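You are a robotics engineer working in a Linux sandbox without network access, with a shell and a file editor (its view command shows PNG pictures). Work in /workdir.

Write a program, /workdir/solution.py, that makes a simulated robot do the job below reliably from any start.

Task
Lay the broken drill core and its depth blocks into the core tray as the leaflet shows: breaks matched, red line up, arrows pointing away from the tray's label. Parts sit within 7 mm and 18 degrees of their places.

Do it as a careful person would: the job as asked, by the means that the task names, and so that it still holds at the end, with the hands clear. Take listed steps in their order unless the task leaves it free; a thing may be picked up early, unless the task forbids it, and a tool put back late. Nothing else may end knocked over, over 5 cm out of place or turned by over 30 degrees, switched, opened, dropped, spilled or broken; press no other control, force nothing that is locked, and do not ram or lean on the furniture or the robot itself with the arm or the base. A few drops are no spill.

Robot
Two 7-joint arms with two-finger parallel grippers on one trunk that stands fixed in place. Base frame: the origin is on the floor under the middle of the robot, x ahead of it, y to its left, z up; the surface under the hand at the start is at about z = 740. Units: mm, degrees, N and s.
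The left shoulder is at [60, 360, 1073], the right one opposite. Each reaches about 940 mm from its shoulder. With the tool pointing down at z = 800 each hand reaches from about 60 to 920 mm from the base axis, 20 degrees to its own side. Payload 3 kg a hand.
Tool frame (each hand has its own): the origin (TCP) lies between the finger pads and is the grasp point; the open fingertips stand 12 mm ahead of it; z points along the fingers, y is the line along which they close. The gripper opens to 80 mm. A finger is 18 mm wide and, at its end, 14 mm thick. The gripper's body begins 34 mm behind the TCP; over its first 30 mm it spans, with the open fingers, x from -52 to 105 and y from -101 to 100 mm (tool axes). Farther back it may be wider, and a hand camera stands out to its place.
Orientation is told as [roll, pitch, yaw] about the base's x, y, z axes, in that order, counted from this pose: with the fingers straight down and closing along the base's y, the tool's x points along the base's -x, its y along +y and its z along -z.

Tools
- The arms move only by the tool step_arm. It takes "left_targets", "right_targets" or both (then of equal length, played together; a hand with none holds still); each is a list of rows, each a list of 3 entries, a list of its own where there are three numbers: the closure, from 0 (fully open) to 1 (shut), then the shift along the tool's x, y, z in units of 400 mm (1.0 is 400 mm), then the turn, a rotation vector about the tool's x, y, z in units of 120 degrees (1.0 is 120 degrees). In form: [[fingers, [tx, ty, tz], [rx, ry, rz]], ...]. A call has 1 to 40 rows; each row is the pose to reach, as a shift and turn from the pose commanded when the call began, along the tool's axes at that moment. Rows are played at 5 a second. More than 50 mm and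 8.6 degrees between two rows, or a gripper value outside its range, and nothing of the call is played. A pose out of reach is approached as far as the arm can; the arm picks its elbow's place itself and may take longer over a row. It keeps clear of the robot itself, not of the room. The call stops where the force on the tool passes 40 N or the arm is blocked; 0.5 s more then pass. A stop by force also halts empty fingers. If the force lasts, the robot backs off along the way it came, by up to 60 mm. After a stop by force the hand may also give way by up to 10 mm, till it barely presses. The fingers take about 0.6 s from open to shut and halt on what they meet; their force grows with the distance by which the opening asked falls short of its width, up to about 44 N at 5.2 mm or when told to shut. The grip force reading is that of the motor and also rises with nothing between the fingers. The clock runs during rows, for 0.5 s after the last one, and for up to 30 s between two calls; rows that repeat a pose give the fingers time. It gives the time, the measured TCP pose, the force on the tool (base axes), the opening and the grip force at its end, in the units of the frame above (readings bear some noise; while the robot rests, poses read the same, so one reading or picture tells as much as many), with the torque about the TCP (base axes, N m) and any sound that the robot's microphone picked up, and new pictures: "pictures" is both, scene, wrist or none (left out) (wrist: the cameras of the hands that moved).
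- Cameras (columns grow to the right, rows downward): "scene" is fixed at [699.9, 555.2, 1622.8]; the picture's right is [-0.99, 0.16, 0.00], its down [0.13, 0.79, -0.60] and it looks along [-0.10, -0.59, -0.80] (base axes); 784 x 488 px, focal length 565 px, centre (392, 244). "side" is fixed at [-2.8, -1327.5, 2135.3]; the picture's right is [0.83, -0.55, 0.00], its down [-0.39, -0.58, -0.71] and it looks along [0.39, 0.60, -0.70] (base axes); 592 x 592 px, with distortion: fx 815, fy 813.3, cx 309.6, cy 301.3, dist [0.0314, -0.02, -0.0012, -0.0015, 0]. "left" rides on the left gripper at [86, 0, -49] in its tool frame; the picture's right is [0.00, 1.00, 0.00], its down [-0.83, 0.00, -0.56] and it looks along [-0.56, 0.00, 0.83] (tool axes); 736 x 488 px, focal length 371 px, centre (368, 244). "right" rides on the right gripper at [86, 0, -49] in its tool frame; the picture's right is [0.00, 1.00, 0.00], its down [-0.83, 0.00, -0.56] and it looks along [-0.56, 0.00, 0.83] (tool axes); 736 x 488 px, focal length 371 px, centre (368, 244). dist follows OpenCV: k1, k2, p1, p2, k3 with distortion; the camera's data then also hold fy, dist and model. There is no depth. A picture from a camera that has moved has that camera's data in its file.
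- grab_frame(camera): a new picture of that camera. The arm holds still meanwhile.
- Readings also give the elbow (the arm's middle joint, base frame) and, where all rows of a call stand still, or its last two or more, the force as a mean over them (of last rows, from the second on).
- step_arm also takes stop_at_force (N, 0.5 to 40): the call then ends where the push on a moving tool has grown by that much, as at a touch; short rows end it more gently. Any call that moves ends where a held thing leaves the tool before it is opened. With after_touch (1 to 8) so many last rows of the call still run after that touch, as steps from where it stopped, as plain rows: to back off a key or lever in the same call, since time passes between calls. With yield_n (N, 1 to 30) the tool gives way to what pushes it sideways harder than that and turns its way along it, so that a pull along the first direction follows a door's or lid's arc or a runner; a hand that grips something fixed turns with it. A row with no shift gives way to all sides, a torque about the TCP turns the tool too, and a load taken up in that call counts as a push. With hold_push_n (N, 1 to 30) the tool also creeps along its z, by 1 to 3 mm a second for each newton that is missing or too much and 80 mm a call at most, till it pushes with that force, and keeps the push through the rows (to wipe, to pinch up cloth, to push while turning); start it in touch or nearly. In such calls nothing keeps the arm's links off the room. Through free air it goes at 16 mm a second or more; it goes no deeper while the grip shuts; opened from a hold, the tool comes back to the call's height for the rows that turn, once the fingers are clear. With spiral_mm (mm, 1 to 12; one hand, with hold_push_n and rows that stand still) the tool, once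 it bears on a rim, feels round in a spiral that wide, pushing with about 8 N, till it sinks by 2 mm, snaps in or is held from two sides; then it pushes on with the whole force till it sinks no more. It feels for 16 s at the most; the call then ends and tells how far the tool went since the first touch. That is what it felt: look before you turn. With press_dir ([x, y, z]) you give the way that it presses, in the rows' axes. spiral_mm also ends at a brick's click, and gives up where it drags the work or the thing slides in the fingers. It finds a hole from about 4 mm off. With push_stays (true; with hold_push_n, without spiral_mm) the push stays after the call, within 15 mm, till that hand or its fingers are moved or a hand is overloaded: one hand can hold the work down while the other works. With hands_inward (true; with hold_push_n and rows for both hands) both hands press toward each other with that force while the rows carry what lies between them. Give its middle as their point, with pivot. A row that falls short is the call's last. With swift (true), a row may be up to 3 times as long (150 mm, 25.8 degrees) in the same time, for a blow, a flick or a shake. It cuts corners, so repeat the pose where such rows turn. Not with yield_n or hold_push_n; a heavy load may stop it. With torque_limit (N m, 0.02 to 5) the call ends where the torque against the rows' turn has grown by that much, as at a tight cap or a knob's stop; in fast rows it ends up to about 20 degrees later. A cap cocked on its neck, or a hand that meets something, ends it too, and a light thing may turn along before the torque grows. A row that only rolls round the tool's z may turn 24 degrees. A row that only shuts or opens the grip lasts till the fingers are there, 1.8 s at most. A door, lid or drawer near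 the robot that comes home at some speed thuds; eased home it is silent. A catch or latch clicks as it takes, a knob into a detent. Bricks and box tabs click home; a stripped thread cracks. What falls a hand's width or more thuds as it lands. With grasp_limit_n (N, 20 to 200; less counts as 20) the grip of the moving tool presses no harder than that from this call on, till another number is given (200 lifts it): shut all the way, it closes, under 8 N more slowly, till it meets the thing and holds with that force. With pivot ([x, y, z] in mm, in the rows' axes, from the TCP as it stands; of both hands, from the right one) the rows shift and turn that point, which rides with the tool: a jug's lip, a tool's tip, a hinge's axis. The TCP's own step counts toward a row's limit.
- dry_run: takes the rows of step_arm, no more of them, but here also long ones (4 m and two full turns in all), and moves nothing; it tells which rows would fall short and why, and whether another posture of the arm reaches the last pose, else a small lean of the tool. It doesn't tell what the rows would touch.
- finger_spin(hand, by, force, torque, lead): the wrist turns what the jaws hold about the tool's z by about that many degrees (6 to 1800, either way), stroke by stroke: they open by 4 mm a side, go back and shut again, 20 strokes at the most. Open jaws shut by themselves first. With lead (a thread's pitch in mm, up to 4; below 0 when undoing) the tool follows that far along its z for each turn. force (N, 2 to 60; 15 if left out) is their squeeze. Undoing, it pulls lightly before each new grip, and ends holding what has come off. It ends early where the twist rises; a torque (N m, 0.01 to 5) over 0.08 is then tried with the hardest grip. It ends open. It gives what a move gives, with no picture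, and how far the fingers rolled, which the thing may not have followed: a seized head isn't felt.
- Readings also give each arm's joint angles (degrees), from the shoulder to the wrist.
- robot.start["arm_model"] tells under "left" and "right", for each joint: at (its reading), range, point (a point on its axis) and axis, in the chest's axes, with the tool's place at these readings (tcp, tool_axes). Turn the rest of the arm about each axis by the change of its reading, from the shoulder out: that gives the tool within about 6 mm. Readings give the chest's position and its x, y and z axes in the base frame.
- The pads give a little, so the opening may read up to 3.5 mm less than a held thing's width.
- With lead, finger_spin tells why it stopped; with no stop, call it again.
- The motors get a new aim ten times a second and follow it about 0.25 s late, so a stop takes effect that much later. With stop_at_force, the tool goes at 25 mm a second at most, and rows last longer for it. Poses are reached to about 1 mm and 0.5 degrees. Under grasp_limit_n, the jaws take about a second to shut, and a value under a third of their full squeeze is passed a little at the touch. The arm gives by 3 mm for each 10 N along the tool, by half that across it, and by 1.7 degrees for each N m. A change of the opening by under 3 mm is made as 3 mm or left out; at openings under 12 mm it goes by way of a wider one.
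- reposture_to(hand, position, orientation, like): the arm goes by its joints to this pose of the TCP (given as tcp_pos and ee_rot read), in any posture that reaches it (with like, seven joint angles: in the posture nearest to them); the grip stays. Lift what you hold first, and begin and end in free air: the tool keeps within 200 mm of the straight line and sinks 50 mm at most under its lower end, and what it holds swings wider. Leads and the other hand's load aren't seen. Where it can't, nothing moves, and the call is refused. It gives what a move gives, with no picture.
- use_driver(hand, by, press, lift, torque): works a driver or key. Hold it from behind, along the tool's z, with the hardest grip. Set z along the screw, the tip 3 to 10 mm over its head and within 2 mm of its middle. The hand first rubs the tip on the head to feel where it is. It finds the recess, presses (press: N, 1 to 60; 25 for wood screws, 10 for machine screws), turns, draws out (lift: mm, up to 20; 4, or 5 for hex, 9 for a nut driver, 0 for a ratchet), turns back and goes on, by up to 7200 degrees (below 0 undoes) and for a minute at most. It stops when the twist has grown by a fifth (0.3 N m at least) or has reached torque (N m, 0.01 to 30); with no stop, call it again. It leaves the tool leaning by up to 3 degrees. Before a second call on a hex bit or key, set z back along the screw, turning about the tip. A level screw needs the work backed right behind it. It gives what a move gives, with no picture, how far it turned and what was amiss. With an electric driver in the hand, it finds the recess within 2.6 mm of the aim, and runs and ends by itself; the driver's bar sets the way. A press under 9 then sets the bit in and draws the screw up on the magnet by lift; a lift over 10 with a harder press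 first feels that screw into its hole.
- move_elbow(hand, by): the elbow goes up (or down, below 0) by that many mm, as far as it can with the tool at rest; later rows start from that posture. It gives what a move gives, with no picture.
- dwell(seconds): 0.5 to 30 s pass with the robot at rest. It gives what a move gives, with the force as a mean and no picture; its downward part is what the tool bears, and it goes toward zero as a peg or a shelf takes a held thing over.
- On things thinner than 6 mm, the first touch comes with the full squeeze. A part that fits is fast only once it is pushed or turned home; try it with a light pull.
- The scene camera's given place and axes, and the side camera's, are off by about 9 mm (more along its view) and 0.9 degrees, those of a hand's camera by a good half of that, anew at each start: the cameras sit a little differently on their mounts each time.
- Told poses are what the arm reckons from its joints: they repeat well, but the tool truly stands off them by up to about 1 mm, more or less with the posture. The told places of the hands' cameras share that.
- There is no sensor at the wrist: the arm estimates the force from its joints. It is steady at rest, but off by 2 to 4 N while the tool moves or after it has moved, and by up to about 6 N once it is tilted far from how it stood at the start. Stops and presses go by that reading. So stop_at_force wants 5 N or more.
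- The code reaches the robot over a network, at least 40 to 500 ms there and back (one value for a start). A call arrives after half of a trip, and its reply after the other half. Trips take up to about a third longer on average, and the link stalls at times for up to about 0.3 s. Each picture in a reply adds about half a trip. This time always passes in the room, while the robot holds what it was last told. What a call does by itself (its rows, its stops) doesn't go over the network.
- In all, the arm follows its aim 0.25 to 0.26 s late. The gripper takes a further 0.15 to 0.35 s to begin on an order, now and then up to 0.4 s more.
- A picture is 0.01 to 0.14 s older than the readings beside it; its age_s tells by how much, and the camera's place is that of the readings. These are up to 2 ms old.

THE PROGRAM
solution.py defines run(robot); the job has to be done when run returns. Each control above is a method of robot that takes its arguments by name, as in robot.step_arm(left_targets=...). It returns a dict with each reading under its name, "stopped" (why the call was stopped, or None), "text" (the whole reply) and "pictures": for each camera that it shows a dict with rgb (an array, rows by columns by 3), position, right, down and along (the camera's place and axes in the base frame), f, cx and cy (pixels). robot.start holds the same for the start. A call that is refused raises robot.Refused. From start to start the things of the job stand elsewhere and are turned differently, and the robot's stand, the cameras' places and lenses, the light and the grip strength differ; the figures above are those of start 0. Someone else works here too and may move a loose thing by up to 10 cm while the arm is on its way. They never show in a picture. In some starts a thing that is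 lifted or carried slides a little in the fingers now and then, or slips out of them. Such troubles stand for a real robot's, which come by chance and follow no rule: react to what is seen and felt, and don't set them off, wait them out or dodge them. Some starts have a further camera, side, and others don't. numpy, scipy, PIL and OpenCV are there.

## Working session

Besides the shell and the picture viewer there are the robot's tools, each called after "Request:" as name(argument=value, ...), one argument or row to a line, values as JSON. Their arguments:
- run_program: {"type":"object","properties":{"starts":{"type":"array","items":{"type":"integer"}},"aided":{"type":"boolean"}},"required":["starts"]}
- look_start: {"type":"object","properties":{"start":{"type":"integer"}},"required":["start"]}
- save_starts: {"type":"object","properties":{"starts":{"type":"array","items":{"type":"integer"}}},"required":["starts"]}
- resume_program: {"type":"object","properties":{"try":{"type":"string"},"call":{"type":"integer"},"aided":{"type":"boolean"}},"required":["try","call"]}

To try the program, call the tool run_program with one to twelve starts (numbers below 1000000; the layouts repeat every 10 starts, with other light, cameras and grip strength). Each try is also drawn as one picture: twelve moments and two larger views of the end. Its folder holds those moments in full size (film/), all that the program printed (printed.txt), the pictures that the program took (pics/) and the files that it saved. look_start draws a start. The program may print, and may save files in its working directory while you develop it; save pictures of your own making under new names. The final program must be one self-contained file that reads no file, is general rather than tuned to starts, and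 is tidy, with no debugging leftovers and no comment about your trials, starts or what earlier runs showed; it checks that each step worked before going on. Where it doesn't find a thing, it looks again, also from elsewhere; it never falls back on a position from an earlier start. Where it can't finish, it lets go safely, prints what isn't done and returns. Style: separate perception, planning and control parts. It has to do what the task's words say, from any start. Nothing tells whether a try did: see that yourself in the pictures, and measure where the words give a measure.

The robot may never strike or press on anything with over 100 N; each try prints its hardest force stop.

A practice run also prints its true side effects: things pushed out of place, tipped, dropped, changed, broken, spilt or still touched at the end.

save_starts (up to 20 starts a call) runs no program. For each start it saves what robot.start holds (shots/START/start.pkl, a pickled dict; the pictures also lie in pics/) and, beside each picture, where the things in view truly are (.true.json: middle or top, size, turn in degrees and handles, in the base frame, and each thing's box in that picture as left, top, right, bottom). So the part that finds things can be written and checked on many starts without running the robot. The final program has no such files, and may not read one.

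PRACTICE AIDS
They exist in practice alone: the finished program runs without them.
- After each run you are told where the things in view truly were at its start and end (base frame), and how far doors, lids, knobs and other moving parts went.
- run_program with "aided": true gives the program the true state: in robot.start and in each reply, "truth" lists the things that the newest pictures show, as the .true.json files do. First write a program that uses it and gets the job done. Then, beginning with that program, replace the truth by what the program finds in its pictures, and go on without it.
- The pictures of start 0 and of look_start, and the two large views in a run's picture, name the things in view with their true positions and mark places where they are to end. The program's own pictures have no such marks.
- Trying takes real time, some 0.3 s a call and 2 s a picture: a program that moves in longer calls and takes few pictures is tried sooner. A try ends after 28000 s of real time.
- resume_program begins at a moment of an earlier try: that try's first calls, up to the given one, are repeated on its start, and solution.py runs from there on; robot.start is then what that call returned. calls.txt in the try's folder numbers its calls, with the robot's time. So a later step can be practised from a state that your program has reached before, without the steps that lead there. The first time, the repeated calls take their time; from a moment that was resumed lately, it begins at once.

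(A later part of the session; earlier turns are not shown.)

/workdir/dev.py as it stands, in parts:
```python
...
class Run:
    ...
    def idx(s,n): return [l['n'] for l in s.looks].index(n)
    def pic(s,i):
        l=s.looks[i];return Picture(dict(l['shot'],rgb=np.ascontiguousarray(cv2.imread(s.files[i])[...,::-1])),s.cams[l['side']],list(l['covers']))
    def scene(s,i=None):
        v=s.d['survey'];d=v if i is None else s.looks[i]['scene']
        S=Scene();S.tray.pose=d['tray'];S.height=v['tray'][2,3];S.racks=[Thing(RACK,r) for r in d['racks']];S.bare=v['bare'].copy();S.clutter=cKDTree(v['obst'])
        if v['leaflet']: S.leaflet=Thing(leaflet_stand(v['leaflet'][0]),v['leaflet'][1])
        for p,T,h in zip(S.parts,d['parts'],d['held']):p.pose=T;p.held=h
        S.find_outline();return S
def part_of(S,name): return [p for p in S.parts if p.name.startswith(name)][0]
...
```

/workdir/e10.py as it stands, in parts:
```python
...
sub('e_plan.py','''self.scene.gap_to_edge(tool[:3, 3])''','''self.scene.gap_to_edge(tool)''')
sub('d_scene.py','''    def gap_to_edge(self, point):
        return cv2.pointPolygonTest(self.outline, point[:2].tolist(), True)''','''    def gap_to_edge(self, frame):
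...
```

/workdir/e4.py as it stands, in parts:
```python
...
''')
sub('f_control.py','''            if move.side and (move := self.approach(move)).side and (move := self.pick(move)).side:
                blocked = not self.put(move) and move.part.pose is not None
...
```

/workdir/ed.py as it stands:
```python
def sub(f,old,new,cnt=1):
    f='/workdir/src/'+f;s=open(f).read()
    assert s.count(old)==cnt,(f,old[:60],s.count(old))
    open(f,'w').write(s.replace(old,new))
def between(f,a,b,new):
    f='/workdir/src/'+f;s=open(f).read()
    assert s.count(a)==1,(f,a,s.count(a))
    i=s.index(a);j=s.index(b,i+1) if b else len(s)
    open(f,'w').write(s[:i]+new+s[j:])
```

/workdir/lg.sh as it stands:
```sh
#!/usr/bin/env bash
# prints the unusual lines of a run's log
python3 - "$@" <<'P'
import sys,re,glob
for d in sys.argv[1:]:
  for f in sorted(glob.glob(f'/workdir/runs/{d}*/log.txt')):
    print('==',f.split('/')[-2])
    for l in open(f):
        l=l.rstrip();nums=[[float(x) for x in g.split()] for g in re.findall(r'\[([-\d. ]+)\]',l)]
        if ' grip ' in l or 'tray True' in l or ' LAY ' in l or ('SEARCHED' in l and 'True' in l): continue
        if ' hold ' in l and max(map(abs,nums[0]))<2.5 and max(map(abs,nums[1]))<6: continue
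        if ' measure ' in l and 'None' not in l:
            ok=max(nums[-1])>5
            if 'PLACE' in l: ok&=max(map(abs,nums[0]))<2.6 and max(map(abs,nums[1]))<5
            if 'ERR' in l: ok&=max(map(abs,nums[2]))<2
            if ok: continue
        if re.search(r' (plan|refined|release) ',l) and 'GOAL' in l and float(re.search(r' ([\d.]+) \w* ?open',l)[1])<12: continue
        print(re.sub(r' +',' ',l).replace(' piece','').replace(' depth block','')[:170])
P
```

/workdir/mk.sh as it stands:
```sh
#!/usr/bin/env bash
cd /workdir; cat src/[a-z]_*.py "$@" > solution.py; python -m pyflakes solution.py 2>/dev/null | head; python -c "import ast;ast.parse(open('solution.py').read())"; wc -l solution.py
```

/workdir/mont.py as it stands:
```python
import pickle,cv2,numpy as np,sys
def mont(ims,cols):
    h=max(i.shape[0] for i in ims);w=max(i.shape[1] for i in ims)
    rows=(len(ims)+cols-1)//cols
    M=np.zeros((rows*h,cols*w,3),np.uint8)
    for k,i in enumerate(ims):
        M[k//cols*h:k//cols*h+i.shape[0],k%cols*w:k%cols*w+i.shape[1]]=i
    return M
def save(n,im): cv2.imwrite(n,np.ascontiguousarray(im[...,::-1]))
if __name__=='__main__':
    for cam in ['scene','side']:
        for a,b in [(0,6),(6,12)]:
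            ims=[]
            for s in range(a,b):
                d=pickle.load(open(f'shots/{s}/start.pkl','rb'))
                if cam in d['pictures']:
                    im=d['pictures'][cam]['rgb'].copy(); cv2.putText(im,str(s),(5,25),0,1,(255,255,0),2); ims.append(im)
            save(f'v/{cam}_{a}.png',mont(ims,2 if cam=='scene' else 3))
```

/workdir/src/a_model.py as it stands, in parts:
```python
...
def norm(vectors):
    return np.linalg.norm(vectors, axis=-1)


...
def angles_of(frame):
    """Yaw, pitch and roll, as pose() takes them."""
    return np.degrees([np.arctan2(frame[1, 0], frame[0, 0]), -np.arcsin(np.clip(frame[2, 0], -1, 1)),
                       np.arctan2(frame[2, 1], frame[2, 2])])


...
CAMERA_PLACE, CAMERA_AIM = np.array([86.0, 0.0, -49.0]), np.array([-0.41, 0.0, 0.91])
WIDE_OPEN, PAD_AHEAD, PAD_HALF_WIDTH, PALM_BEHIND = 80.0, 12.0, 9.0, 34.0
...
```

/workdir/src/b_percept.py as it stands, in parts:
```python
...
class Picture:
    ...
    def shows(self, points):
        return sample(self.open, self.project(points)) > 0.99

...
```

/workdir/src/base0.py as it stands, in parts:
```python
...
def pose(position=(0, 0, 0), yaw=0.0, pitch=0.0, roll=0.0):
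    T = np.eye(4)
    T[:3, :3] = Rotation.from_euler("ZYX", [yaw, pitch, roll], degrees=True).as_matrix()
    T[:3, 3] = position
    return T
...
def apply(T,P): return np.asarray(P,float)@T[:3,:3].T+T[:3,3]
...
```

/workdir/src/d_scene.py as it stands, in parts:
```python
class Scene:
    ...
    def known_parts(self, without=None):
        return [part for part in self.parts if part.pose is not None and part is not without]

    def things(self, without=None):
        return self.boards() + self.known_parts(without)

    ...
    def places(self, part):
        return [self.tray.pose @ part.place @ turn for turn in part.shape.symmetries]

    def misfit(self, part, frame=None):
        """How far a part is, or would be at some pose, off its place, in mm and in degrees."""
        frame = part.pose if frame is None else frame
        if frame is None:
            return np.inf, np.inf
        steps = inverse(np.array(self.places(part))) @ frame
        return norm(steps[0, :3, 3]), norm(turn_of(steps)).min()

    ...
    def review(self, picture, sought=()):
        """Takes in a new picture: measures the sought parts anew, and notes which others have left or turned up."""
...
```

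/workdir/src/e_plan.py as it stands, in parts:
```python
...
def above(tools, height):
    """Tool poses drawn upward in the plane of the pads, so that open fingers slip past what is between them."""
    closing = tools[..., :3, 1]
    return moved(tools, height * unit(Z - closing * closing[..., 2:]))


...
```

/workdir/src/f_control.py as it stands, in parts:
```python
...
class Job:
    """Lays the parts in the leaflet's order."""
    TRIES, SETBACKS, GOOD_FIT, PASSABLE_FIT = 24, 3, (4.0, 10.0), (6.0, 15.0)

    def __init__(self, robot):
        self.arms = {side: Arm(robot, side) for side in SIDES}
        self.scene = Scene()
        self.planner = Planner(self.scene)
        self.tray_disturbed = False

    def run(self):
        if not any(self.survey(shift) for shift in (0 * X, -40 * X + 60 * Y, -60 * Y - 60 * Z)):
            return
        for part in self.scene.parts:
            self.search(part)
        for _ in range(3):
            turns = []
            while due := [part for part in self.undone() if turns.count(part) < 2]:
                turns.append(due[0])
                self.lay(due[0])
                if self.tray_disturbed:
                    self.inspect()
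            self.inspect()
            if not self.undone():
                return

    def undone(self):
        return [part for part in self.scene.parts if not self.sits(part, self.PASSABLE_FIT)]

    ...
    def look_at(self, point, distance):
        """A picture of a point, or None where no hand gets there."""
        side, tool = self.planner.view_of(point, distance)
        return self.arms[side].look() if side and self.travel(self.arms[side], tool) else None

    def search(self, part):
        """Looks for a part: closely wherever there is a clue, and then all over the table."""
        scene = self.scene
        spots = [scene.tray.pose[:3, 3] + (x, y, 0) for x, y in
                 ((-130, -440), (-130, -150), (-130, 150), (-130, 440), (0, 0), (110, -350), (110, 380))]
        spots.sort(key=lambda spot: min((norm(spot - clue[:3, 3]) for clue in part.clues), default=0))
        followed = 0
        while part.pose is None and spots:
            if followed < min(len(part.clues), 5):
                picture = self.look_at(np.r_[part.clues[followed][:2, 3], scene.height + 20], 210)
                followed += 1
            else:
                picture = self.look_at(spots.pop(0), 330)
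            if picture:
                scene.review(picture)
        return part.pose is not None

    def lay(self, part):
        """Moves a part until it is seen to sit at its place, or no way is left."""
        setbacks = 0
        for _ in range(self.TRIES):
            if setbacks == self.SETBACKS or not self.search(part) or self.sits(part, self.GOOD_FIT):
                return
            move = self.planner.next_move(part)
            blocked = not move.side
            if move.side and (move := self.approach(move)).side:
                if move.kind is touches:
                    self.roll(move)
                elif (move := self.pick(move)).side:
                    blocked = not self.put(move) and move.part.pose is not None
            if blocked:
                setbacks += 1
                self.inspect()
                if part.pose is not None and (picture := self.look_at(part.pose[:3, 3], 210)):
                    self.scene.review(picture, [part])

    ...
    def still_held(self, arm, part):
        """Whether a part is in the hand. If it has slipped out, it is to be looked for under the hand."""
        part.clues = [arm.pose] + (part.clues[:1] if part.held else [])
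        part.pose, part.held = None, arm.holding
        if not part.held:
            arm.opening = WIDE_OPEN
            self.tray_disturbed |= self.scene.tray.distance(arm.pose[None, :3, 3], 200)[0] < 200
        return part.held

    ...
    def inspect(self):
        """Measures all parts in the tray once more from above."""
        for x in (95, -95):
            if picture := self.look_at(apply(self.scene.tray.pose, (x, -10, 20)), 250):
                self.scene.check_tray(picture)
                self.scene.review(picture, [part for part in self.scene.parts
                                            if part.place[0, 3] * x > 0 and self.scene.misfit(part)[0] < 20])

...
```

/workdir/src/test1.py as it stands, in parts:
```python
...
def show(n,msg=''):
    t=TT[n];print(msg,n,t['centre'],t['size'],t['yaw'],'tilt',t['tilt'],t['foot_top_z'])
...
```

```bash
cd /workdir && python - <<'E'
from ed import *
sub('f_control.py','24, 3, (4.0, 10.0), (6.0, 15.0)','24, 3, (4.0, 6.0), (5.5, 12.0)')
sub('f_control.py','''        """Measures all parts in the tray once more from above."""
''','''        """Measures all parts in the tray once more from above."""
        self.tray_disturbed = False
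''')
sub('f_control.py','''        if not part.held:
            arm.opening = WIDE_OPEN
''','''        if not part.held:
            print(f"The {part.name} slipped out of the hand.")
            arm.opening = WIDE_OPEN
''')
sub('f_control.py','''            if not self.undone():
                return
''','''            if not self.undone():
                distance, angle = np.max([self.scene.misfit(part) for part in self.scene.parts], axis=0)
                print(f"Done: all parts are seen within {distance:.1f} mm and {angle:.0f} degrees of their places.")
                return
''')
sub('f_control.py','''-60 * Y - 60 * Z)):
            return
''','''-60 * Y - 60 * Z)):
            print("The tray could not be found.")
            return
''')
E
./mk.sh src/debug.py; awk 'length>120{print FILENAME": "FNR": "length}' src/[a-z]_*.py
```

```text
1963 solution.py
```

Request:
run_program(
  starts=[60,61,62,63,64,65],
)

```text
start 60: the program ran to its end; ended at 1300 s after 541 calls; force stops 0; side effects: none; picture: runs/024_start60/film.png
truly, at the start (base frame, mm): yellow depth block middle [546.0, -277.0, 760.0], turned -91.0 degrees; short laterite piece middle [527.0, -506.0, 758.0], turned -99.0 degrees; long laterite piece middle [551.0, 123.0, 758.0], turned -102.0 degrees; short sandstone piece middle [874.0, 223.0, 758.0], turned 43.0 degrees; long sandstone piece middle [707.0, -614.0, 766.0], turned -91.0 degrees; green depth block middle [561.0, -435.0, 760.0], turned -51.0 degrees; long marl piece middle [632.0, 121.0, 766.0], turned -90.0 degrees; short marl piece middle [906.0, -617.0, 758.0], turned -39.0 degrees; long limestone piece middle [639.0, -619.0, 766.0], turned 89.0 degrees; short limestone piece middle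 [648.0, 250.0, 758.0], turned 63.0 degrees; red depth block middle [553.0, -97.0, 760.0], turned 167.0 degrees; short basalt piece middle [708.0, -491.0, 766.0], turned -91.0 degrees; long basalt piece middle [700.0, 6.0, 766.0], turned -90.0 degrees; short granite piece middle [897.0, 88.0, 758.0], turned 178.0 degrees; long granite piece middle [567.0, -618.0, 758.0], turned -57.0 degrees; white depth block middle [564.0, -161.0, 760.0], turned 83.0 degrees
truly, at the end (base frame, mm): yellow depth block middle [774.0, -117.0, 765.0], turned 90.0 degrees; short laterite piece middle [772.0, -160.0, 763.0], turned -90.0 degrees; long laterite piece middle [773.0, -228.0, 763.0], turned -90.0 degrees; short sandstone piece middle [773.0, -299.0, 763.0], turned -90.0 degrees; long sandstone piece middle [774.0, -364.0, 763.0], turned -90.0 degrees; green depth block middle [716.0, -118.0, 765.0], turned 90.0 degrees; long marl piece middle [716.0, -175.0, 763.0], turned -90.0 degrees; short marl piece middle [715.0, -240.0, 763.0], turned -90.0 degrees; long limestone piece middle [715.0, -313.0, 763.0], turned -90.0 degrees; short limestone piece middle [715.0, -380.0, 763.0], turned -90.0 degrees; red depth block middle [657.0, -116.0, 765.0], turned -90.0 degrees; short basalt piece middle [657.0, -157.0, 763.0], turned -91.0 degrees; long basalt piece middle [658.0, -221.0, 763.0], turned -90.0 degrees; short granite piece middle [656.0, -282.0, 763.0], turned -90.0 degrees; long granite piece middle [657.0, -350.0, 763.0], turned -90.0 degrees; white depth block middle [656.0, -401.0, 765.0], turned 89.0 degrees
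The short laterite piece slipped out of the hand.
The green depth block slipped out of the hand.
The long limestone piece slipped out of the hand.
The short limestone piece slipped out of the hand.
Done: all parts are seen within 1.8 mm and 1 degrees of their places.

start 61: the program ran to its end; ended at 897 s after 394 calls; force stops 0; side effects: none; picture: runs/024_start61/film.png
truly, at the start (base frame, mm): yellow depth block middle [581.0, -92.0, 760.0], turned -27.0 degrees; short laterite piece middle [682.0, -300.0, 766.0], turned -90.0 degrees; long laterite piece middle [905.0, 194.0, 758.0], turned 165.0 degrees; short sandstone piece middle [919.0, 297.0, 758.0], turned 98.0 degrees; long sandstone piece middle [588.0, -395.0, 758.0], turned 87.0 degrees; green depth block middle [600.0, 8.0, 760.0], turned -39.0 degrees; long marl piece middle [692.0, 319.0, 766.0], turned -90.0 degrees; short marl piece middle [818.0, -439.0, 766.0], turned -90.0 degrees; long limestone piece middle [618.0, -528.0, 758.0], turned -16.0 degrees; short limestone piece middle [604.0, 266.0, 758.0], turned -61.0 degrees; red depth block middle [593.0, -254.0, 760.0], turned 81.0 degrees; short basalt piece middle [926.0, -366.0, 758.0], turned 81.0 degrees; long basalt piece middle [760.0, 204.0, 766.0], turned -90.0 degrees; short granite piece middle [689.0, 435.0, 758.0], turned -160.0 degrees; long granite piece middle [818.0, -305.0, 766.0], turned -90.0 degrees; white depth block middle [601.0, 103.0, 760.0], turned -24.0 degrees
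truly, at the end (base frame, mm): yellow depth block middle [823.0, 83.0, 765.0], turned 91.0 degrees; short laterite piece middle [822.0, 39.0, 763.0], turned -90.0 degrees; long laterite piece middle [823.0, -30.0, 763.0], turned -90.0 degrees; short sandstone piece middle [822.0, -100.0, 763.0], turned -90.0 degrees; long sandstone piece middle [824.0, -164.0, 763.0], turned -90.0 degrees; green depth block middle [764.0, 83.0, 765.0], turned -90.0 degrees; long marl piece middle [765.0, 25.0, 763.0], turned -90.0 degrees; short marl piece middle [765.0, -42.0, 763.0], turned -90.0 degrees; long limestone piece middle [765.0, -114.0, 763.0], turned -90.0 degrees; short limestone piece middle [765.0, -180.0, 763.0], turned -90.0 degrees; red depth block middle [707.0, 82.0, 765.0], turned 90.0 degrees; short basalt piece middle [707.0, 43.0, 763.0], turned -90.0 degrees; long basalt piece middle [707.0, -21.0, 763.0], turned -90.0 degrees; short granite piece middle [708.0, -83.0, 763.0], turned -90.0 degrees; long granite piece middle [707.0, -150.0, 763.0], turned -90.0 degrees; white depth block middle [707.0, -203.0, 765.0], turned 90.0 degrees
The green depth block slipped out of the hand.
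Done: all parts are seen within 2.1 mm and 4 degrees of their places.

start 62: the program ran to its end; ended at 822 s after 341 calls; force stops 0; side effects: none; picture: runs/024_start62/film.png
truly, at the start (base frame, mm): yellow depth block middle [583.0, -143.0, 760.0], turned -170.0 degrees; short laterite piece middle [654.0, -594.0, 758.0], turned -168.0 degrees; long laterite piece middle [554.0, 113.0, 758.0], turned -68.0 degrees; short sandstone piece middle [850.0, 179.0, 758.0], turned -175.0 degrees; long sandstone piece middle [700.0, -469.0, 766.0], turned -90.0 degrees; green depth block middle [535.0, -2.0, 760.0], turned 164.0 degrees; long marl piece middle [550.0, 235.0, 758.0], turned -13.0 degrees; short marl piece middle [550.0, -336.0, 758.0], turned -122.0 degrees; long limestone piece middle [551.0, -436.0, 758.0], turned -173.0 degrees; short limestone piece middle [848.0, 369.0, 758.0], turned -54.0 degrees; red depth block middle [541.0, -202.0, 760.0], turned 148.0 degrees; short basalt piece middle [700.0, -347.0, 766.0], turned -90.0 degrees; long basalt piece middle [700.0, 156.0, 766.0], turned -90.0 degrees; short granite piece middle [768.0, 290.0, 766.0], turned 90.0 degrees; long granite piece middle [548.0, -532.0, 758.0], turned -175.0 degrees; white depth block middle [586.0, -83.0, 760.0], turned -100.0 degrees
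truly, at the end (base frame, mm): yellow depth block middle [774.0, 34.0, 765.0], turned -90.0 degrees; short laterite piece middle [772.0, -9.0, 763.0], turned -90.0 degrees; long laterite piece middle [773.0, -77.0, 763.0], turned -90.0 degrees; short sandstone piece middle [773.0, -148.0, 763.0], turned -90.0 degrees; long sandstone piece middle [774.0, -213.0, 763.0], turned -90.0 degrees; green depth block middle [714.0, 32.0, 765.0], turned -89.0 degrees; long marl piece middle [715.0, -26.0, 763.0], turned -90.0 degrees; short marl piece middle [715.0, -90.0, 763.0], turned -90.0 degrees; long limestone piece middle [715.0, -162.0, 763.0], turned -90.0 degrees; short limestone piece middle [714.0, -230.0, 763.0], turned -90.0 degrees; red depth block middle [656.0, 32.0, 765.0], turned -90.0 degrees; short basalt piece middle [656.0, -8.0, 763.0], turned -90.0 degrees; long basalt piece middle [656.0, -74.0, 763.0], turned -90.0 degrees; short granite piece middle [657.0, -135.0, 763.0], turned -90.0 degrees; long granite piece middle [657.0, -200.0, 763.0], turned -90.0 degrees; white depth block middle [657.0, -252.0, 765.0], turned -90.0 degrees
Done: all parts are seen within 2.2 mm and 3 degrees of their places.

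start 63: the program ran to its end; ended at 873 s after 370 calls; force stops 0; side effects: none; picture: runs/024_start63/film.png
truly, at the start (base frame, mm): yellow depth block middle [588.0, -174.0, 760.0], turned 167.0 degrees; short laterite piece middle [905.0, -544.0, 758.0], turned -172.0 degrees; long laterite piece middle [749.0, 337.0, 758.0], turned 142.0 degrees; short sandstone piece middle [635.0, -16.0, 758.0], turned -107.0 degrees; long sandstone piece middle [750.0, -519.0, 766.0], turned -90.0 degrees; green depth block middle [607.0, 122.0, 760.0], turned 31.0 degrees; long marl piece middle [682.0, 221.0, 766.0], turned -90.0 degrees; short marl piece middle [818.0, -539.0, 766.0], turned -90.0 degrees; long limestone piece middle [666.0, -654.0, 758.0], turned -28.0 degrees; short limestone piece middle [601.0, 245.0, 758.0], turned 179.0 degrees; red depth block middle [622.0, -286.0, 760.0], turned 164.0 degrees; short basalt piece middle [750.0, -397.0, 766.0], turned -90.0 degrees; long basalt piece middle [750.0, 106.0, 766.0], turned -90.0 degrees; short granite piece middle [915.0, 209.0, 758.0], turned -78.0 degrees; long granite piece middle [607.0, -423.0, 758.0], turned 71.0 degrees; white depth block middle [593.0, -100.0, 760.0], turned 134.0 degrees
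truly, at the end (base frame, mm): yellow depth block middle [823.0, -17.0, 765.0], turned -89.0 degrees; short laterite piece middle [823.0, -59.0, 763.0], turned -89.0 degrees; long laterite piece middle [823.0, -128.0, 763.0], turned -90.0 degrees; short sandstone piece middle [823.0, -199.0, 763.0], turned -90.0 degrees; long sandstone piece middle [824.0, -265.0, 763.0], turned -90.0 degrees; green depth block middle [765.0, -18.0, 765.0], turned -90.0 degrees; long marl piece middle [765.0, -75.0, 763.0], turned -90.0 degrees; short marl piece middle [764.0, -140.0, 763.0], turned -90.0 degrees; long limestone piece middle [765.0, -213.0, 763.0], turned -90.0 degrees; short limestone piece middle [765.0, -280.0, 763.0], turned -90.0 degrees; red depth block middle [707.0, -19.0, 765.0], turned -90.0 degrees; short basalt piece middle [707.0, -58.0, 763.0], turned -90.0 degrees; long basalt piece middle [707.0, -122.0, 763.0], turned -90.0 degrees; short granite piece middle [707.0, -182.0, 763.0], turned -90.0 degrees; long granite piece middle [707.0, -250.0, 763.0], turned -89.0 degrees; white depth block middle [707.0, -302.0, 765.0], turned -90.0 degrees
Done: all parts are seen within 1.9 mm and 5 degrees of their places.

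start 64: the program ran to its end; ended at 682 s after 312 calls; force stops 0; side effects: none; picture: runs/024_start64/film.png
truly, at the start (base frame, mm): yellow depth block middle [581.0, -176.0, 760.0], turned -174.0 degrees; short laterite piece middle [550.0, -373.0, 758.0], turned -57.0 degrees; long laterite piece middle [861.0, 276.0, 758.0], turned -123.0 degrees; short sandstone piece middle [648.0, 172.0, 766.0], turned 90.0 degrees; long sandstone piece middle [637.0, -600.0, 758.0], turned -27.0 degrees; green depth block middle [581.0, -10.0, 760.0], turned -46.0 degrees; long marl piece middle [648.0, 298.0, 766.0], turned -90.0 degrees; short marl piece middle [858.0, -456.0, 758.0], turned 82.0 degrees; long limestone piece middle [865.0, -376.0, 758.0], turned 2.0 degrees; short limestone piece middle [561.0, 143.0, 758.0], turned 155.0 degrees; red depth block middle [546.0, -73.0, 760.0], turned -156.0 degrees; short basalt piece middle [558.0, -460.0, 758.0], turned -90.0 degrees; long basalt piece middle [716.0, 183.0, 766.0], turned -90.0 degrees; short granite piece middle [784.0, 317.0, 766.0], turned 90.0 degrees; long granite piece middle [768.0, -355.0, 766.0], turned -90.0 degrees; white depth block middle [542.0, -230.0, 760.0], turned -86.0 degrees
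truly, at the end (base frame, mm): yellow depth block middle [773.0, 33.0, 765.0], turned -90.0 degrees; short laterite piece middle [773.0, -10.0, 763.0], turned -90.0 degrees; long laterite piece middle [773.0, -79.0, 763.0], turned -90.0 degrees; short sandstone piece middle [774.0, -150.0, 763.0], turned -90.0 degrees; long sandstone piece middle [774.0, -214.0, 763.0], turned -90.0 degrees; green depth block middle [715.0, 32.0, 765.0], turned 90.0 degrees; long marl piece middle [715.0, -26.0, 763.0], turned -90.0 degrees; short marl piece middle [715.0, -91.0, 763.0], turned -90.0 degrees; long limestone piece middle [714.0, -163.0, 763.0], turned -90.0 degrees; short limestone piece middle [716.0, -230.0, 763.0], turned -90.0 degrees; red depth block middle [657.0, 32.0, 765.0], turned 90.0 degrees; short basalt piece middle [656.0, -8.0, 763.0], turned -90.0 degrees; long basalt piece middle [657.0, -73.0, 763.0], turned -90.0 degrees; short granite piece middle [657.0, -133.0, 763.0], turned -90.0 degrees; long granite piece middle [657.0, -200.0, 763.0], turned -90.0 degrees; white depth block middle [657.0, -251.0, 765.0], turned -90.0 degrees
Done: all parts are seen within 1.6 mm and 3 degrees of their places.

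start 65: the program ran to its end; ended at 861 s after 372 calls; force stops 0; side effects: none; picture: runs/024_start65/film.png
truly, at the start (base frame, mm): yellow depth block middle [565.0, -202.0, 760.0], turned -7.0 degrees; short laterite piece middle [581.0, -748.0, 758.0], turned -174.0 degrees; long laterite piece middle [895.0, 81.0, 758.0], turned 19.0 degrees; short sandstone piece middle [557.0, -74.0, 758.0], turned 178.0 degrees; long sandstone piece middle [700.0, -620.0, 766.0], turned -90.0 degrees; green depth block middle [570.0, -151.0, 760.0], turned 103.0 degrees; long marl piece middle [632.0, 121.0, 766.0], turned -90.0 degrees; short marl piece middle [891.0, -641.0, 758.0], turned 95.0 degrees; long limestone piece middle [632.0, -626.0, 766.0], turned 90.0 degrees; short limestone piece middle [900.0, 191.0, 758.0], turned 58.0 degrees; red depth block middle [561.0, -656.0, 760.0], turned -104.0 degrees; short basalt piece middle [700.0, -497.0, 766.0], turned -90.0 degrees; long basalt piece middle [570.0, 162.0, 758.0], turned 65.0 degrees; short granite piece middle [652.0, 250.0, 758.0], turned 33.0 degrees; long granite piece middle [555.0, -531.0, 758.0], turned 121.0 degrees; white depth block middle [559.0, 78.0, 760.0], turned -66.0 degrees
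truly, at the end (base frame, mm): yellow depth block middle [773.0, -117.0, 765.0], turned -90.0 degrees; short laterite piece middle [772.0, -161.0, 763.0], turned -90.0 degrees; long laterite piece middle [774.0, -228.0, 763.0], turned -90.0 degrees; short sandstone piece middle [773.0, -299.0, 763.0], turned -90.0 degrees; long sandstone piece middle [774.0, -364.0, 763.0], turned -90.0 degrees; green depth block middle [715.0, -118.0, 765.0], turned 90.0 degrees; long marl piece middle [715.0, -175.0, 763.0], turned -90.0 degrees; short marl piece middle [716.0, -240.0, 763.0], turned -90.0 degrees; long limestone piece middle [715.0, -313.0, 763.0], turned -90.0 degrees; short limestone piece middle [714.0, -380.0, 763.0], turned -90.0 degrees; red depth block middle [657.0, -118.0, 765.0], turned -90.0 degrees; short basalt piece middle [656.0, -158.0, 763.0], turned -90.0 degrees; long basalt piece middle [658.0, -222.0, 763.0], turned -90.0 degrees; short granite piece middle [656.0, -283.0, 763.0], turned -90.0 degrees; long granite piece middle [656.0, -350.0, 763.0], turned -90.0 degrees; white depth block middle [656.0, -403.0, 765.0], turned -90.0 degrees
Done: all parts are seen within 1.7 mm and 4 degrees of their places.
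```

```bash
cd /workdir && ./lg.sh 024_start6 | grep -v "INSPECT\| hold \|REST \[.*-0. 0.\]" | cut -c1-150
```

```text
== 024_start60
 61 102 survey True [ 715.4 -259.5 739.9][-89.8 0. 0.1] 2 racks, leaflet [ 1.1 108.8 -0.1] missing [] 458s
 83 184 ! stopped in row 10 (right hand): the held thing left the tool; the commanded pose is now th []
 84 185 short right [ 642. -459.8 827.1] yaw 83 tilt 9 lean -9 aim [ 771.7 -156.3 827.1] yaw 90 tilt 9 lean -9
 88 192 FOUND short laterite [ 639.8 -491.4 765.9][-90.5 0. -36.9]
 88 192 plan short laterite right 29.9 squar open 44 lift 0.0 REST [ 556. -348. 757.9][180. -0. -18.] 4.4s
185 424 ! stopped in row 14 (right hand): the held thing left the tool; the commanded pose is now th []
189 431 FOUND green [ 715.4 -139.2 762.7][-115.4 90. -25.2]
189 431 plan green right 20.6 squar open 44 lift 0.0 REST [ 657.4 -304.2 766.6][-89.9 15. 0.1] 0.9s
191 436 measure green PLACE [22.1 0.7 -1.2][-88.6 89.9 -87.2] scores [9.8 8.4 8.7]
191 436 refined green right 8.2 squar open 44 lift 0.0 REST [ 657.4 -304.2 766.6][-89.9 15. 0.1] 0.0s
226 510 plan short marl right 18.6 squar open 44 lift 5.5 GOAL 0.8s
229 518 refined short marl right 18.0 squar open 44 lift 5.5 GOAL 0.1s
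246 559 ! stopped in row 14 (right hand): the held thing left the tool; the commanded pose is now th []
247 561 short right [ 676. -476.6 829.2] yaw -7 tilt 0 lean -0 aim [ 715.9 -311.8 825.1] yaw 90 tilt 0 lean -0
250 563 FOUND long limestone [ 637.4 -539.1 765.9][ 90.1 0. -121.8]
250 563 plan long limestone right 107.1 squar open 44 lift 0.0 REST [ 556. -344. 757.9][ 0. -0. -108.] 6.4s
261 599 plan long limestone right 34.5 touch open 80 lift 0.0 REST [ 556.2 -369. 757.9][ -0.4 -0. -108.6] 0.3s
264 609 ! stopped in row 17 (right hand): the force on the tool changed by as much as was asked; the []
265 611 short right [ 598.5 -335.6 779.9] yaw 90 tilt 12 lean 12 aim [ 598. -335.7 775.3] yaw 90 tilt 12 lean 12
270 618 plan long limestone right 17.5 touch open 80 lift 0.0 REST [ 555.9 -387. 757.9][ -0.4 -0. -53.3] 0.3s
273 625 ! stopped in row 18 (right hand): the force on the tool changed by as much as was asked; the []
274 627 short right [ 597.9 -352.7 779.5] yaw 89 tilt 13 lean 13 aim [ 598. -353.2 775.3] yaw 90 tilt 12 lean 12
303 703 ! stopped in row 16 (left hand): the held thing left the tool; the commanded pose is now the []
304 705 short left [ 543.4 -240.2 803.2] yaw -2 tilt 13 lean 9 aim [ 544. -240.7 787.2] yaw -2 tilt 13 lean 9
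349 820 SEARCHED short limestone False
393 941 SEARCHED short limestone False
455 1105 unwind left [145.4, 51.7, -160.8, 161.7, 15.9, 69.3, -28.1] [2.0, -50.7, -15.0, 162.0, -12.4, 68.2, -2.8]
480 1163 FOUND short limestone [ 564.3 -180.7 757.8][ -0.7 0. -105. ]
495 1198 plan short limestone left 34.5 touch open 80 lift 0.0 REST [ 564. -206.2 757.8][ -0.7 0. -105. ] 0.3s
502 1218 short left [ 525. -160.7 779.1] yaw -107 tilt 13 lean 13 aim [ 524.2 -160.2 775.3] yaw -107 tilt 12 lean 12
506 1226 short left [ 512.7 -191.4 826.5] yaw -107 tilt 12 lean 12 aim [ 512.6 -192.1 832.4] yaw -107 tilt 13 lean 13
507 1226 plan short limestone left 17.5 touch open 80 lift 0.0 REST [ 561.6 -223.7 757.8][ -2.1 0. -54.6] 0.3s
511 1236 short left [ 523.7 -178.1 779. ] yaw -107 tilt 13 lean 13 aim [ 523.4 -177.4 775.2] yaw -107 tilt 12 lean 12
515 1243 short left [ 511.3 -207.9 826.6] yaw -107 tilt 12 lean 12 aim [ 511.4 -208.9 832.3] yaw -107 tilt 13 lean 13
541 1300 END real 1454s cpu 285s 304 MB worst seen [1.8 1.4] true tilt -1
== 024_start61
 62 103 survey True [764.7 -59.7 740.6][-90. 0. -0.] 2 racks, leaflet [ 0.1 108.8 0.1] missing ['short marl'] 459s
 64 136 FOUND short marl [ 817.4 -440.9 766.6][-90. -0. -0.4]
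199 451 ! stopped in row 1 (left hand): the held thing left the tool; the commanded pose is now the []
200 453 short left [600.9 7.7 797.7] yaw -39 tilt 0 lean -0 aim [765. 83.1 832.6] yaw -90 tilt 0 lean -0
203 456 FOUND green [599.5 7.7 760.6][140.6 -0. -0. ]
312 712 ! stopped in row 9 (right hand): the force on the tool changed by as much as was asked; the []
394 897 END real 1071s cpu 175s 321 MB worst seen [2.1 3.5] true tilt -1
== 024_start62
 62 113 survey True [ 715.4 -109.9 739.9][-90. 0. 0.1] 2 racks, leaflet [ -0. 109.8 -0.3] missing [] 450s
254 616 tray False [ 714.7 -111.1 739.9][-89.8 0. 0.1]
341 821 END real 987s cpu 163s 299 MB worst seen [2.2 2.8] true tilt -1
== 024_start63
 59 101 survey True [ 765.1 -160. 740.3][-90. -0. 0.] 2 racks, leaflet [ 0. 107.8 -0. ] missing [] 436s
222 526 ! stopped in row 13 (right hand): the force on the tool changed by as much as was asked; the []
223 527 short right [596.4 248.6 787. ] yaw 179 tilt 20 lean 0 aim [597. 244.7 767.9] yaw 180 tilt 20 lean 0
227 536 plan short limestone left 34.5 touch open 80 lift 0.0 REST [581.6 173.4 760. ][-178.1 -0.4 130.3] 0.3s
238 565 short left [621. 174.4 846.6] yaw -88 tilt 12 lean 12 aim [622.8 174.3 852.3] yaw -88 tilt 11 lean 11
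239 565 plan short limestone left 17.5 touch open 80 lift 0.0 REST [581.6 156.5 758.3][-177.8 0. 72.6] 0.3s
242 573 ! stopped in row 17 (left hand): the force on the tool changed by as much as was asked; the []
243 574 short left [532.7 174.8 799.2] yaw -73 tilt 12 lean -12 aim [532. 175.6 795.4] yaw -73 tilt 12 lean -12
370 872 END real 1022s cpu 162s 304 MB worst seen [1.9 4.6] true tilt -1
== 024_start64
 58 90 survey True [ 714.5 -109.9 739.7][-89.9 -0. 0. ] 2 racks, leaflet [ 0.1 108.8 -0.1] missing [] 440s
312 682 END real 913s cpu 160s 299 MB worst seen [1.6 2.6] true tilt -1
== 024_start65
 60 100 survey True [ 715.2 -259.9 740.2][-90. -0. 0.] 2 racks, leaflet [ -0. 108.8 -0.1] missing ['short marl'] 439s
 63 135 FOUND short marl [ 891. -639. 758.1][95. 0. 2.3]
216 492 plan short limestone left 113.3 squar open 44 lift 0.0 REST [ 552. -152. 758.2][ 0. -0. 108.] 5.2s
219 507 refined short limestone left 8.2 squar open 44 lift 0.0 REST [ 552. -152. 758.2][ 0. -0. 108.] 0.0s
229 531 plan short limestone left 34.5 touch open 80 lift 0.0 REST [ 553.7 -129.1 758.2][ 0. 0. 113.4] 0.4s
233 543 short left [ 513.6 -153.3 779.2] yaw -106 tilt 12 lean 12 aim [ 512.9 -151.7 775.6] yaw -106 tilt 12 lean 12
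237 551 short left [ 502.6 -115.4 825.8] yaw -106 tilt 12 lean 12 aim [ 502.5 -116.9 832.5] yaw -106 tilt 13 lean 13
238 551 plan short limestone left 17.5 touch open 80 lift 0.0 REST [ 554. -112.2 758.1][-0.7 -0. 55.6] 0.3s
242 561 short left [ 506.1 -160.1 798.6] yaw -75 tilt 12 lean -11 aim [ 504.6 -159. 795.2] yaw -76 tilt 12 lean -12
246 569 short left [ 516.8 -122.6 845.3] yaw -75 tilt 12 lean -12 aim [ 516.4 -124.3 852.2] yaw -75 tilt 11 lean -11
372 861 END real 1034s cpu 171s 300 MB worst seen [1.7 4. ] true tilt -1
```

```bash
cd /workdir && cat t35.py pv.py; sed -n '/^30[0-9]\|^31[0-9]/p' runs/024_start60/log.txt | cut -c1-150; python - <<'E'
from dev import *
R=Run('024_start60');c=np.array([564.3,-180.7,757.8])
print([(l['n'],int(norm(R.pic(i).eye-c))) for i,l in enumerate(R.looks) if 303<l['n']<=480 and R.pic(i).shows(c[None])[0]])
E
echo; sed -n '/^21[5-9]\|^22[0-7]/p' runs/024_start63/log.txt | cut -c1-170; echo; grep "short limestone" runs/024_start65/log.txt | head -8 | cut -c1-170;  sed -n '/^30[5-9]\|^31[0-7]/p' runs/024_start61/log.txt | cut -c1-170
```

```text
from dev import *
ims=[]
for a in sys.argv[1:]:
    run,n,name=a.split(',');n=int(n)
    R=Run(run);i=R.idx(n);S=R.scene(i);v=R.pic(i)
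    p=part_of(S,name);b=p.pose
    a=S.fit_lying([v],p,p.pose)
    print(name,'lying',a.score,'edge',fit([v],p.shape,a.pose,S.things(p),reaches=(1,),slack=(.01,)*6).score,'contrast',contrast([v],p.shape,a.pose,S.things(p)),S.misfit(p,a.pose),S.misfit(p))
    o=S.things(p)
    S.measure(v,p)
    if p.pose is not None: print('   chosen','edge',fit([v],p.shape,p.pose,S.things(p),reaches=(1,),slack=(.01,)*6).score,'contrast',contrast([v],p.shape,p.pose,S.things(p)),S.misfit(p))
    ims+=[lab(crop(v,[(p.shape,T)],a.pose[:3,3],o,h=150,mm=55),name) for T in(a.pose,p.pose)]
sheet(ims,4)
from dev import *
ims=[];s=float(sys.argv[1])
for a in sys.argv[2:]:
    r,*ns=a.split(',');R=Run(r)
    for n in ns:
        i=min(range(len(R.looks)),key=lambda i:abs(R.looks[i]['n']-int(n)));im=cv2.resize(R.pic(i).rgb,None,fx=s,fy=s,interpolation=cv2.INTER_AREA)
        cv2.putText(im,str(R.looks[i]['n']),(5,20),0,.7,(255,255,0),2);ims.append(im)
k=min(len(ims),int(1250/ims[0].shape[1]))
while len(ims)%k: ims.append(ims[0]*0)
cv2.imwrite('v/a.png',np.vstack([np.hstack(ims[i:i+k]) for i in range(0,len(ims),k)])[...,::-1])
300   693    grip l 0 gap 36.0 [644.7 242.8 762.5] yaw 62 tilt 13 lean 8 F [ 0.4 -1.4  0.8]
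303   703    ! stopped in row 16 (left hand): the held thing left the tool; the commanded pose is now the []
304   705    short left [ 543.4 -240.2  803.2] yaw -2 tilt 13 lean 9 aim [ 544.  -240.7  787.2] yaw -2 tilt 13 lean 9
[(305, 150), (310, 220), (319, 209), (330, 312), (337, 382), (356, 221), (364, 209), (369, 313), (383, 381), (399, 150), (404, 213), (408, 213), (419, 158), (423, 159), (430, 193), (434, 193), (446, 126), (450, 157), (457, 155), (480, 127)]

216   509    grip r 44 gap 43.7 [ 765.5 -212.9  770.9] yaw -90 tilt 1 lean -0 F [-1.8 -1.2  1.8]
218   511    measure long limestone piece PLACE [ 0.9  0.3 -0. ][-0.8 -0.  -0.6]  scores [ 9.2  9.1 11.8]
218   511   SEARCHED long limestone piece True
218   511 LAY short limestone piece [597.4 244.8 758.3][179.6  -0.    0.2]
218   511   SEARCHED short limestone piece True
218   511   plan short limestone piece right 1.7 squar open 44 lift 0.0 GOAL 0.2s
221   522    measure short limestone piece [597.  244.7 758.3][179.4   0.    0.2]  scores [7.7 7.7 7.7 7.7 3.2 7.7]
222   526    ! stopped in row 13 (right hand): the force on the tool changed by as much as was asked; the []
223   527    short right [596.4 248.6 787. ] yaw 179 tilt 20 lean 0 aim [597.  244.7 767.9] yaw 180 tilt 20 lean 0
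224   529   SEARCHED short limestone piece True
224   529   plan short limestone piece right 2.1 squar open 44 lift 2.6 GOAL 0.1s
227   536    measure short limestone piece [580.7 198.9 760. ][-178.1   -0.4  130.3]  scores [0.  0.  6.6 8.5 5.  1.4 5.  4.9 6.5 6.8 8.6]
227   536   SEARCHED short limestone piece True
227   536   plan short limestone piece left 34.5 touch open 80 lift 0.0 REST [581.6 173.4 760. ][-178.1   -0.4  130.3] 0.3s

 63   135   SEARCHED short limestone piece True
208   473 LAY short limestone piece [901.8 194.2 758.2][58.   0.   0.9]
208   473   SEARCHED short limestone piece True
208   473   plan short limestone piece left 21.8 squar open 44 lift 0.0 REST [ 556.  -212.   758.2][ 0. -0.  0.] 1.1s
216   492    measure short limestone piece [876.3 249.6 758.2][ 67.    0.  110.5]  scores [ 0.   0.   6.8  7.   4.6  6.  10.2  8.   7.3  5.7  9.1]
216   492   SEARCHED short limestone piece True
216   492   plan short limestone piece left 113.3 squar open 44 lift 0.0 REST [ 552.  -152.   758.2][  0.  -0. 108.] 5.2s
219   507    measure short limestone piece [877.1 250.1 758.2][ 67.4   0.  112.6]  scores [6.7 6.9 6.3 1.9 3.5 4.4 4.3 6.8 6.9 4.2 3.2 6.3]
307   699    grip r 0 gap 56.2 [ 924.3 -372.1  773.5] yaw 165 tilt 32 lean -12 F [ 1.2 -2.   5.1]
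311   709    tray True [764.4 -60.1 740.6][-90.   0.  -0.]
312   712    ! stopped in row 9 (right hand): the force on the tool changed by as much as was asked; the  []
314   715    grip r 75 gap 74.3 [598.  -63.7 775.4] yaw 83 tilt 33 lean -12 F [0.3 0.  0.9]
316   717    measure short basalt piece [597.8 -65.  758.6][ 2. -0. -0.]  scores [8.  8.  8.  8.  4.7 8. ]
316   717   SEARCHED short basalt piece True
316   717   plan short basalt piece left 1.2 squar open 44 lift 2.2 GOAL 0.1s
```

```bash
cd /workdir && python pv.py .55 024_start60,305,310,319 024_start63,221,227 024_start65,216; sed -n '/^20[89]\|^21[0-6]/p' runs/024_start65/calls.txt | tr '\n' ';'; grep -h -A8 "LAY short limestone" runs/021_start53/log.txt runs/019_start33/log.txt runs/016_start23/log.txt | grep "measure\|grip" | cut -c1-150
```

```text
208 473.5 s grab_frame;209 479.2 s step_arm;210 480.7 s step_arm;211 481.8 s reposture_to;212 485.8 s step_arm;213 487.2 s step_arm;214 490.9 s step_arm;215 492.5 s step_arm;216 492.6 s grab_frame;256   614    measure short limestone piece [597.8 245.2 758.2][179.5   0.    0.1]  scores [7.9 7.9 7.9 7.9 3.6 7.9]
258   620    grip r 0 gap 35.9 [597.6 245.7 767.6] yaw 179 tilt 20 lean -0 F [-4. -2.  3.]
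264   638    grip r 44 gap 43.7 [ 765.9 -283.1  772.8] yaw -90 tilt 20 lean -0 F [-3.  -1.4  2.5]
266   640    measure short limestone piece PLACE [0.  0.5 0. ][-0.3 -0.   0.6]  scores [ 8.9  9.  11.3]
658  1383    measure short limestone piece [594.9 243.7 759.6][179.3   0.   -0.3] ERR [-2.8 -1.3  1.6] 0 scores [0.8 8.4 8.3]
660  1389    grip r 0 gap 35.7 [594.6 244.4 768.1] yaw 179 tilt 10 lean -0 F [1.6 2.3 0.8]
587  1499    measure short limestone piece [597.4 245.8 758.6][179.7   0.   -0.1] ERR [-0.3  0.8  0.6] 1 scores [7.3 7.2 7.2 7.2 2.8 7.2]
589  1505    grip r 0 gap 35.7 [597.1 245.4 768.2] yaw 180 tilt 20 lean 0 F [-0.6 -0.1  0.2]
596  1525    grip r 44 gap 43.7 [ 765.  -283.6  773.6] yaw -90 tilt 19 lean -1 F [0.8 0.  0.6]
598  1526    measure short limestone piece PLACE [ 0.6 -0.  -0. ][0.2 0.  1.3] ERR [-0.7  0.5  0.6] 0 scores [8.  8.1 8.1]
```

View /workdir/v/a.png

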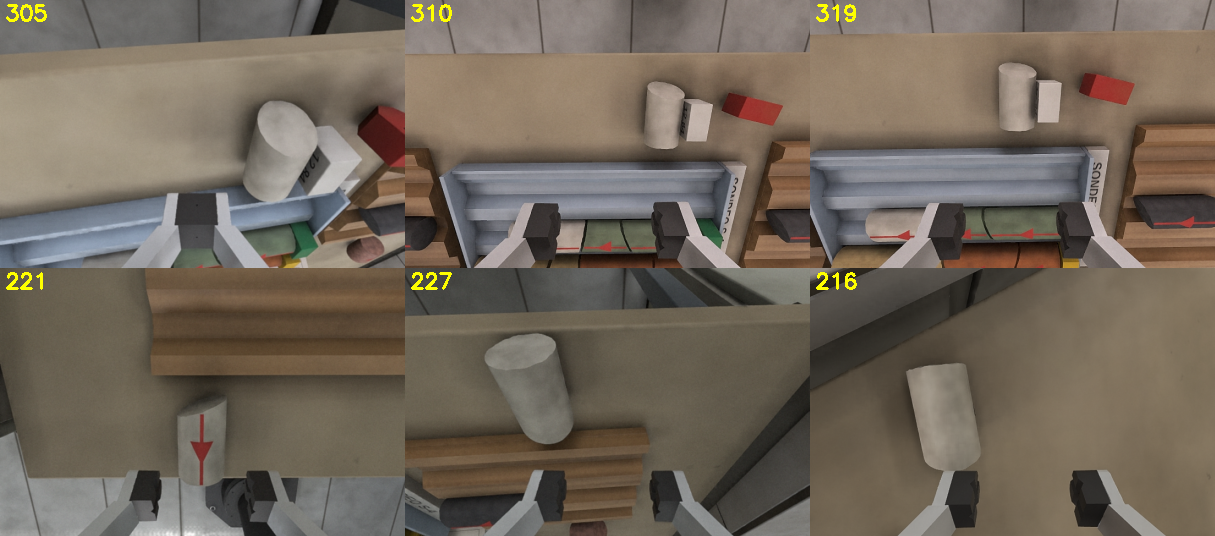

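```bash
cd /workdir && cat > t48.py <<'E'
from dev import *
R=Run('024_start60')
for n in(305,310,319,330):
  for mode in(0,1):
    i=R.idx(n);S=R.scene(i);v=R.pic(i);p=part_of(S,'short lime');w=part_of(S,'white');p.held=False;p.pose=None
    t=time.time();S.review(v,[w]*mode)
    print(n,mode,'white',None if w.pose is None else (w.pose[:3,3],angles_of(w.pose)),'lime',None if p.pose is None else (p.pose[:3,3],angles_of(p.pose)),[c[:3,3] for c in p.clues],'%.1fs'%(time.time()-t))
E
python t48.py; grep "white" runs/024_start60/log.txt | cut -c1-150 | tail -8
```

```text
305 0 white (array([ 564.27, -160.81,  759.88]), array([83.23, -0.  , -0.  ])) lime None [array([ 552.09, -183.93,  774.34])] 1.4s
305 1 white None lime None [array([ 566.1 , -179.61,  757.86])] 0.6s
310 0 white (array([ 564.27, -160.81,  759.88]), array([83.23, -0.  , -0.  ])) lime None [array([ 560.79, -187.73,  793.97])] 2.0s
310 1 white (array([ 564.23, -152.19,  759.88]), array([89.57, -0.  ,  0.  ])) lime (array([ 563.93, -180.44,  757.84]), array([  -0.24,    0.  , -106.49])) [] 2.1s
319 0 white (array([ 564.27, -160.81,  759.88]), array([83.23, -0.  , -0.  ])) lime None [] 2.8s
319 1 white None lime (array([ 564.36, -180.43,  757.85]), array([  -0.86,    0.  , -106.25])) [] 3.9s
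330 0 white (array([ 564.27, -160.81,  759.88]), array([83.23, -0.  , -0.  ])) lime None [] 4.5s
330 1 white (array([ 564.74, -151.66,  759.88]), array([87.84, -0.  ,  0.  ])) lime (array([ 564.57, -180.37,  757.83]), array([-0.97, -0.01, 81.62])) [] 3.6s
478  1159 LAY white depth block [ 564.3 -160.8  759.9][83.2 -0.  -0. ]
478  1159   SEARCHED white depth block True
478  1159   plan white depth block right 0.4 squar open 44 lift 1.5 GOAL 0.1s
480  1163    measure white depth block [ 564.6 -152.4  759.9][89.1 -0.   0. ]  scores [0.7 0.  4.3 1.8 2.2 1.8 5.4]
491  1188    measure white depth block PLACE [0.1 0.8 0.1][-0.4 -0.   0.1]  scores [5.1 5.1 6.4 1.4 0.6 1.2 0.7 1.3 1.8 0.5 0.7 1.3 0.6 1.1 1.2 1.2 1.
491  1188   SEARCHED white depth block True
493  1194    measure white depth block PLACE [0.3 0.6 0.1][-0.8  0.   0.1]  scores [ 8.6  8.6 10.8]
535  1286    measure white depth block PLACE [0.3 0.6 0.1][-0.7  0.   0.1]  scores [ 8.5  8.5 10.6]
```

```bash
cd /workdir && python - <<'E'
from ed import *
between('f_control.py','    def search(self, part):','    def lay(self','''    def search(self, part):
        """Looks for a part: closely wherever there is a clue, and then all over the table.

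        It may have shoved others aside and lie in their room, so those are measured anew where it doesn't show.
        """
        scene = self.scene
        spots = [scene.tray.pose[:3, 3] + (x, y, 0) for x, y in
                 ((-130, -440), (-130, -150), (-130, 150), (-130, 440), (0, 0), (110, -350), (110, 380))]
        spots.sort(key=lambda spot: min((norm(spot - clue[:3, 3]) for clue in part.clues), default=0))
        followed = 0
        while part.pose is None and spots:
            if followed < min(len(part.clues), 5):
                spot, distance = np.r_[part.clues[followed][:2, 3], scene.height + 20], 210
                followed += 1
            else:
                spot, distance = spots.pop(0), 330
            if picture := self.look_at(spot, distance):
                scene.review(picture)
                if part.pose is None and (neighbours := scene.parts_shown(picture, spot, distance / 2)):
                    scene.review(picture, neighbours)
        return part.pose is not None

''')
sub('d_scene.py','''    def things(self, without=None):''','''    def parts_shown(self, picture, spot, radius):
        """The parts around a spot that a picture shows whole."""
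        return [part for part in self.known_parts()
                if norm(part.pose[:3, 3] - spot) < radius and picture.shows(apply(part.pose, part.shape.corners)).all()]

    def things(self, without=None):''')
sub('f_control.py','{angle:.0f} degrees','{angle:.1f} degrees')
E
cat > t48.py <<'E'
from dev import *
R=Run('024_start60')
for n in(310,319,330,337):
    i=R.idx(n);S=R.scene(i);v=R.pic(i);p=part_of(S,'short lime');p.held=False;p.pose=None
    d=210 if n<325 else 330
    spot=apply(R.looks[i]['tool'],CAMERA_PLACE+d*CAMERA_AIM)
    nb=S.parts_shown(v,spot,d/2);b=[q.pose for q in nb];S.review(v,nb)
    print(n,spot,[(q.name,None if q.pose is None else round(norm((q.pose-T)[:3,3]),1)) for q,T in zip(nb,b)],'lime',None if p.pose is None else p.pose[:3,3])
E
python t48.py; ./mk.sh src/debug.py; awk 'length>120{print FILENAME": "FNR": "length}' src/[a-z]_*.py; sed -n '/^25[0-9]/p' runs/024_start62/log.txt | cut -c1-150; python pv.py .7 024_start62,254
```

```text
310 [ 542.54 -240.06  759.74] [('white depth block', np.float64(8.6))] lime [ 563.93 -180.44  757.84]
319 [ 561.96 -187.15  759.85] [('red depth block', np.float64(0.7)), ('white depth block', None)] lime [ 564.36 -180.43  757.85]
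330 [ 587.47 -110.31  739.14] [('green depth block', np.float64(0.4)), ('long marl piece', np.float64(0.4)), ('red depth block', np.float64(0.6)), ('long basalt piece', np.float64(0.5)), ('white depth block', np.float64(9.2))] lime [ 564.57 -180.37  757.83]
337 [ 586.57 -409.09  740.14] [('long limestone piece', np.float64(0.9)), ('short basalt piece', np.float64(3.0))] lime None
1973 solution.py
250   607    grip l 0 gap 36.5 [ 541.3 -202.1  772.2] yaw 147 tilt 0 lean -0 F [ 1.9 -0.7  1.8]
254   616    hold [ 0.7 -0.2 -1.2][-0.1 -0.5  0.1] 
254   616    tray False [ 714.7 -111.1  739.9][-89.8   0.    0.1]
256   622    grip l 44 gap 44.5 [655.8  31.8 778.8] yaw -89 tilt 1 lean 0 F [ 2.4 -0.4  2.5]
258   624    measure red depth block PLACE [-1.7 -0.1  0.1][ 0.1 -0.  -0.1]  scores [10.7 10.7 16.9]
258   624   SEARCHED red depth block True
258   624 LAY short basalt piece [ 700.1 -344.6  765.9][-89.9   0.    0.3]
258   624   SEARCHED short basalt piece True
258   624   plan short basalt piece right 1.6 squar open 44 lift 0.3 GOAL 0.2s
```

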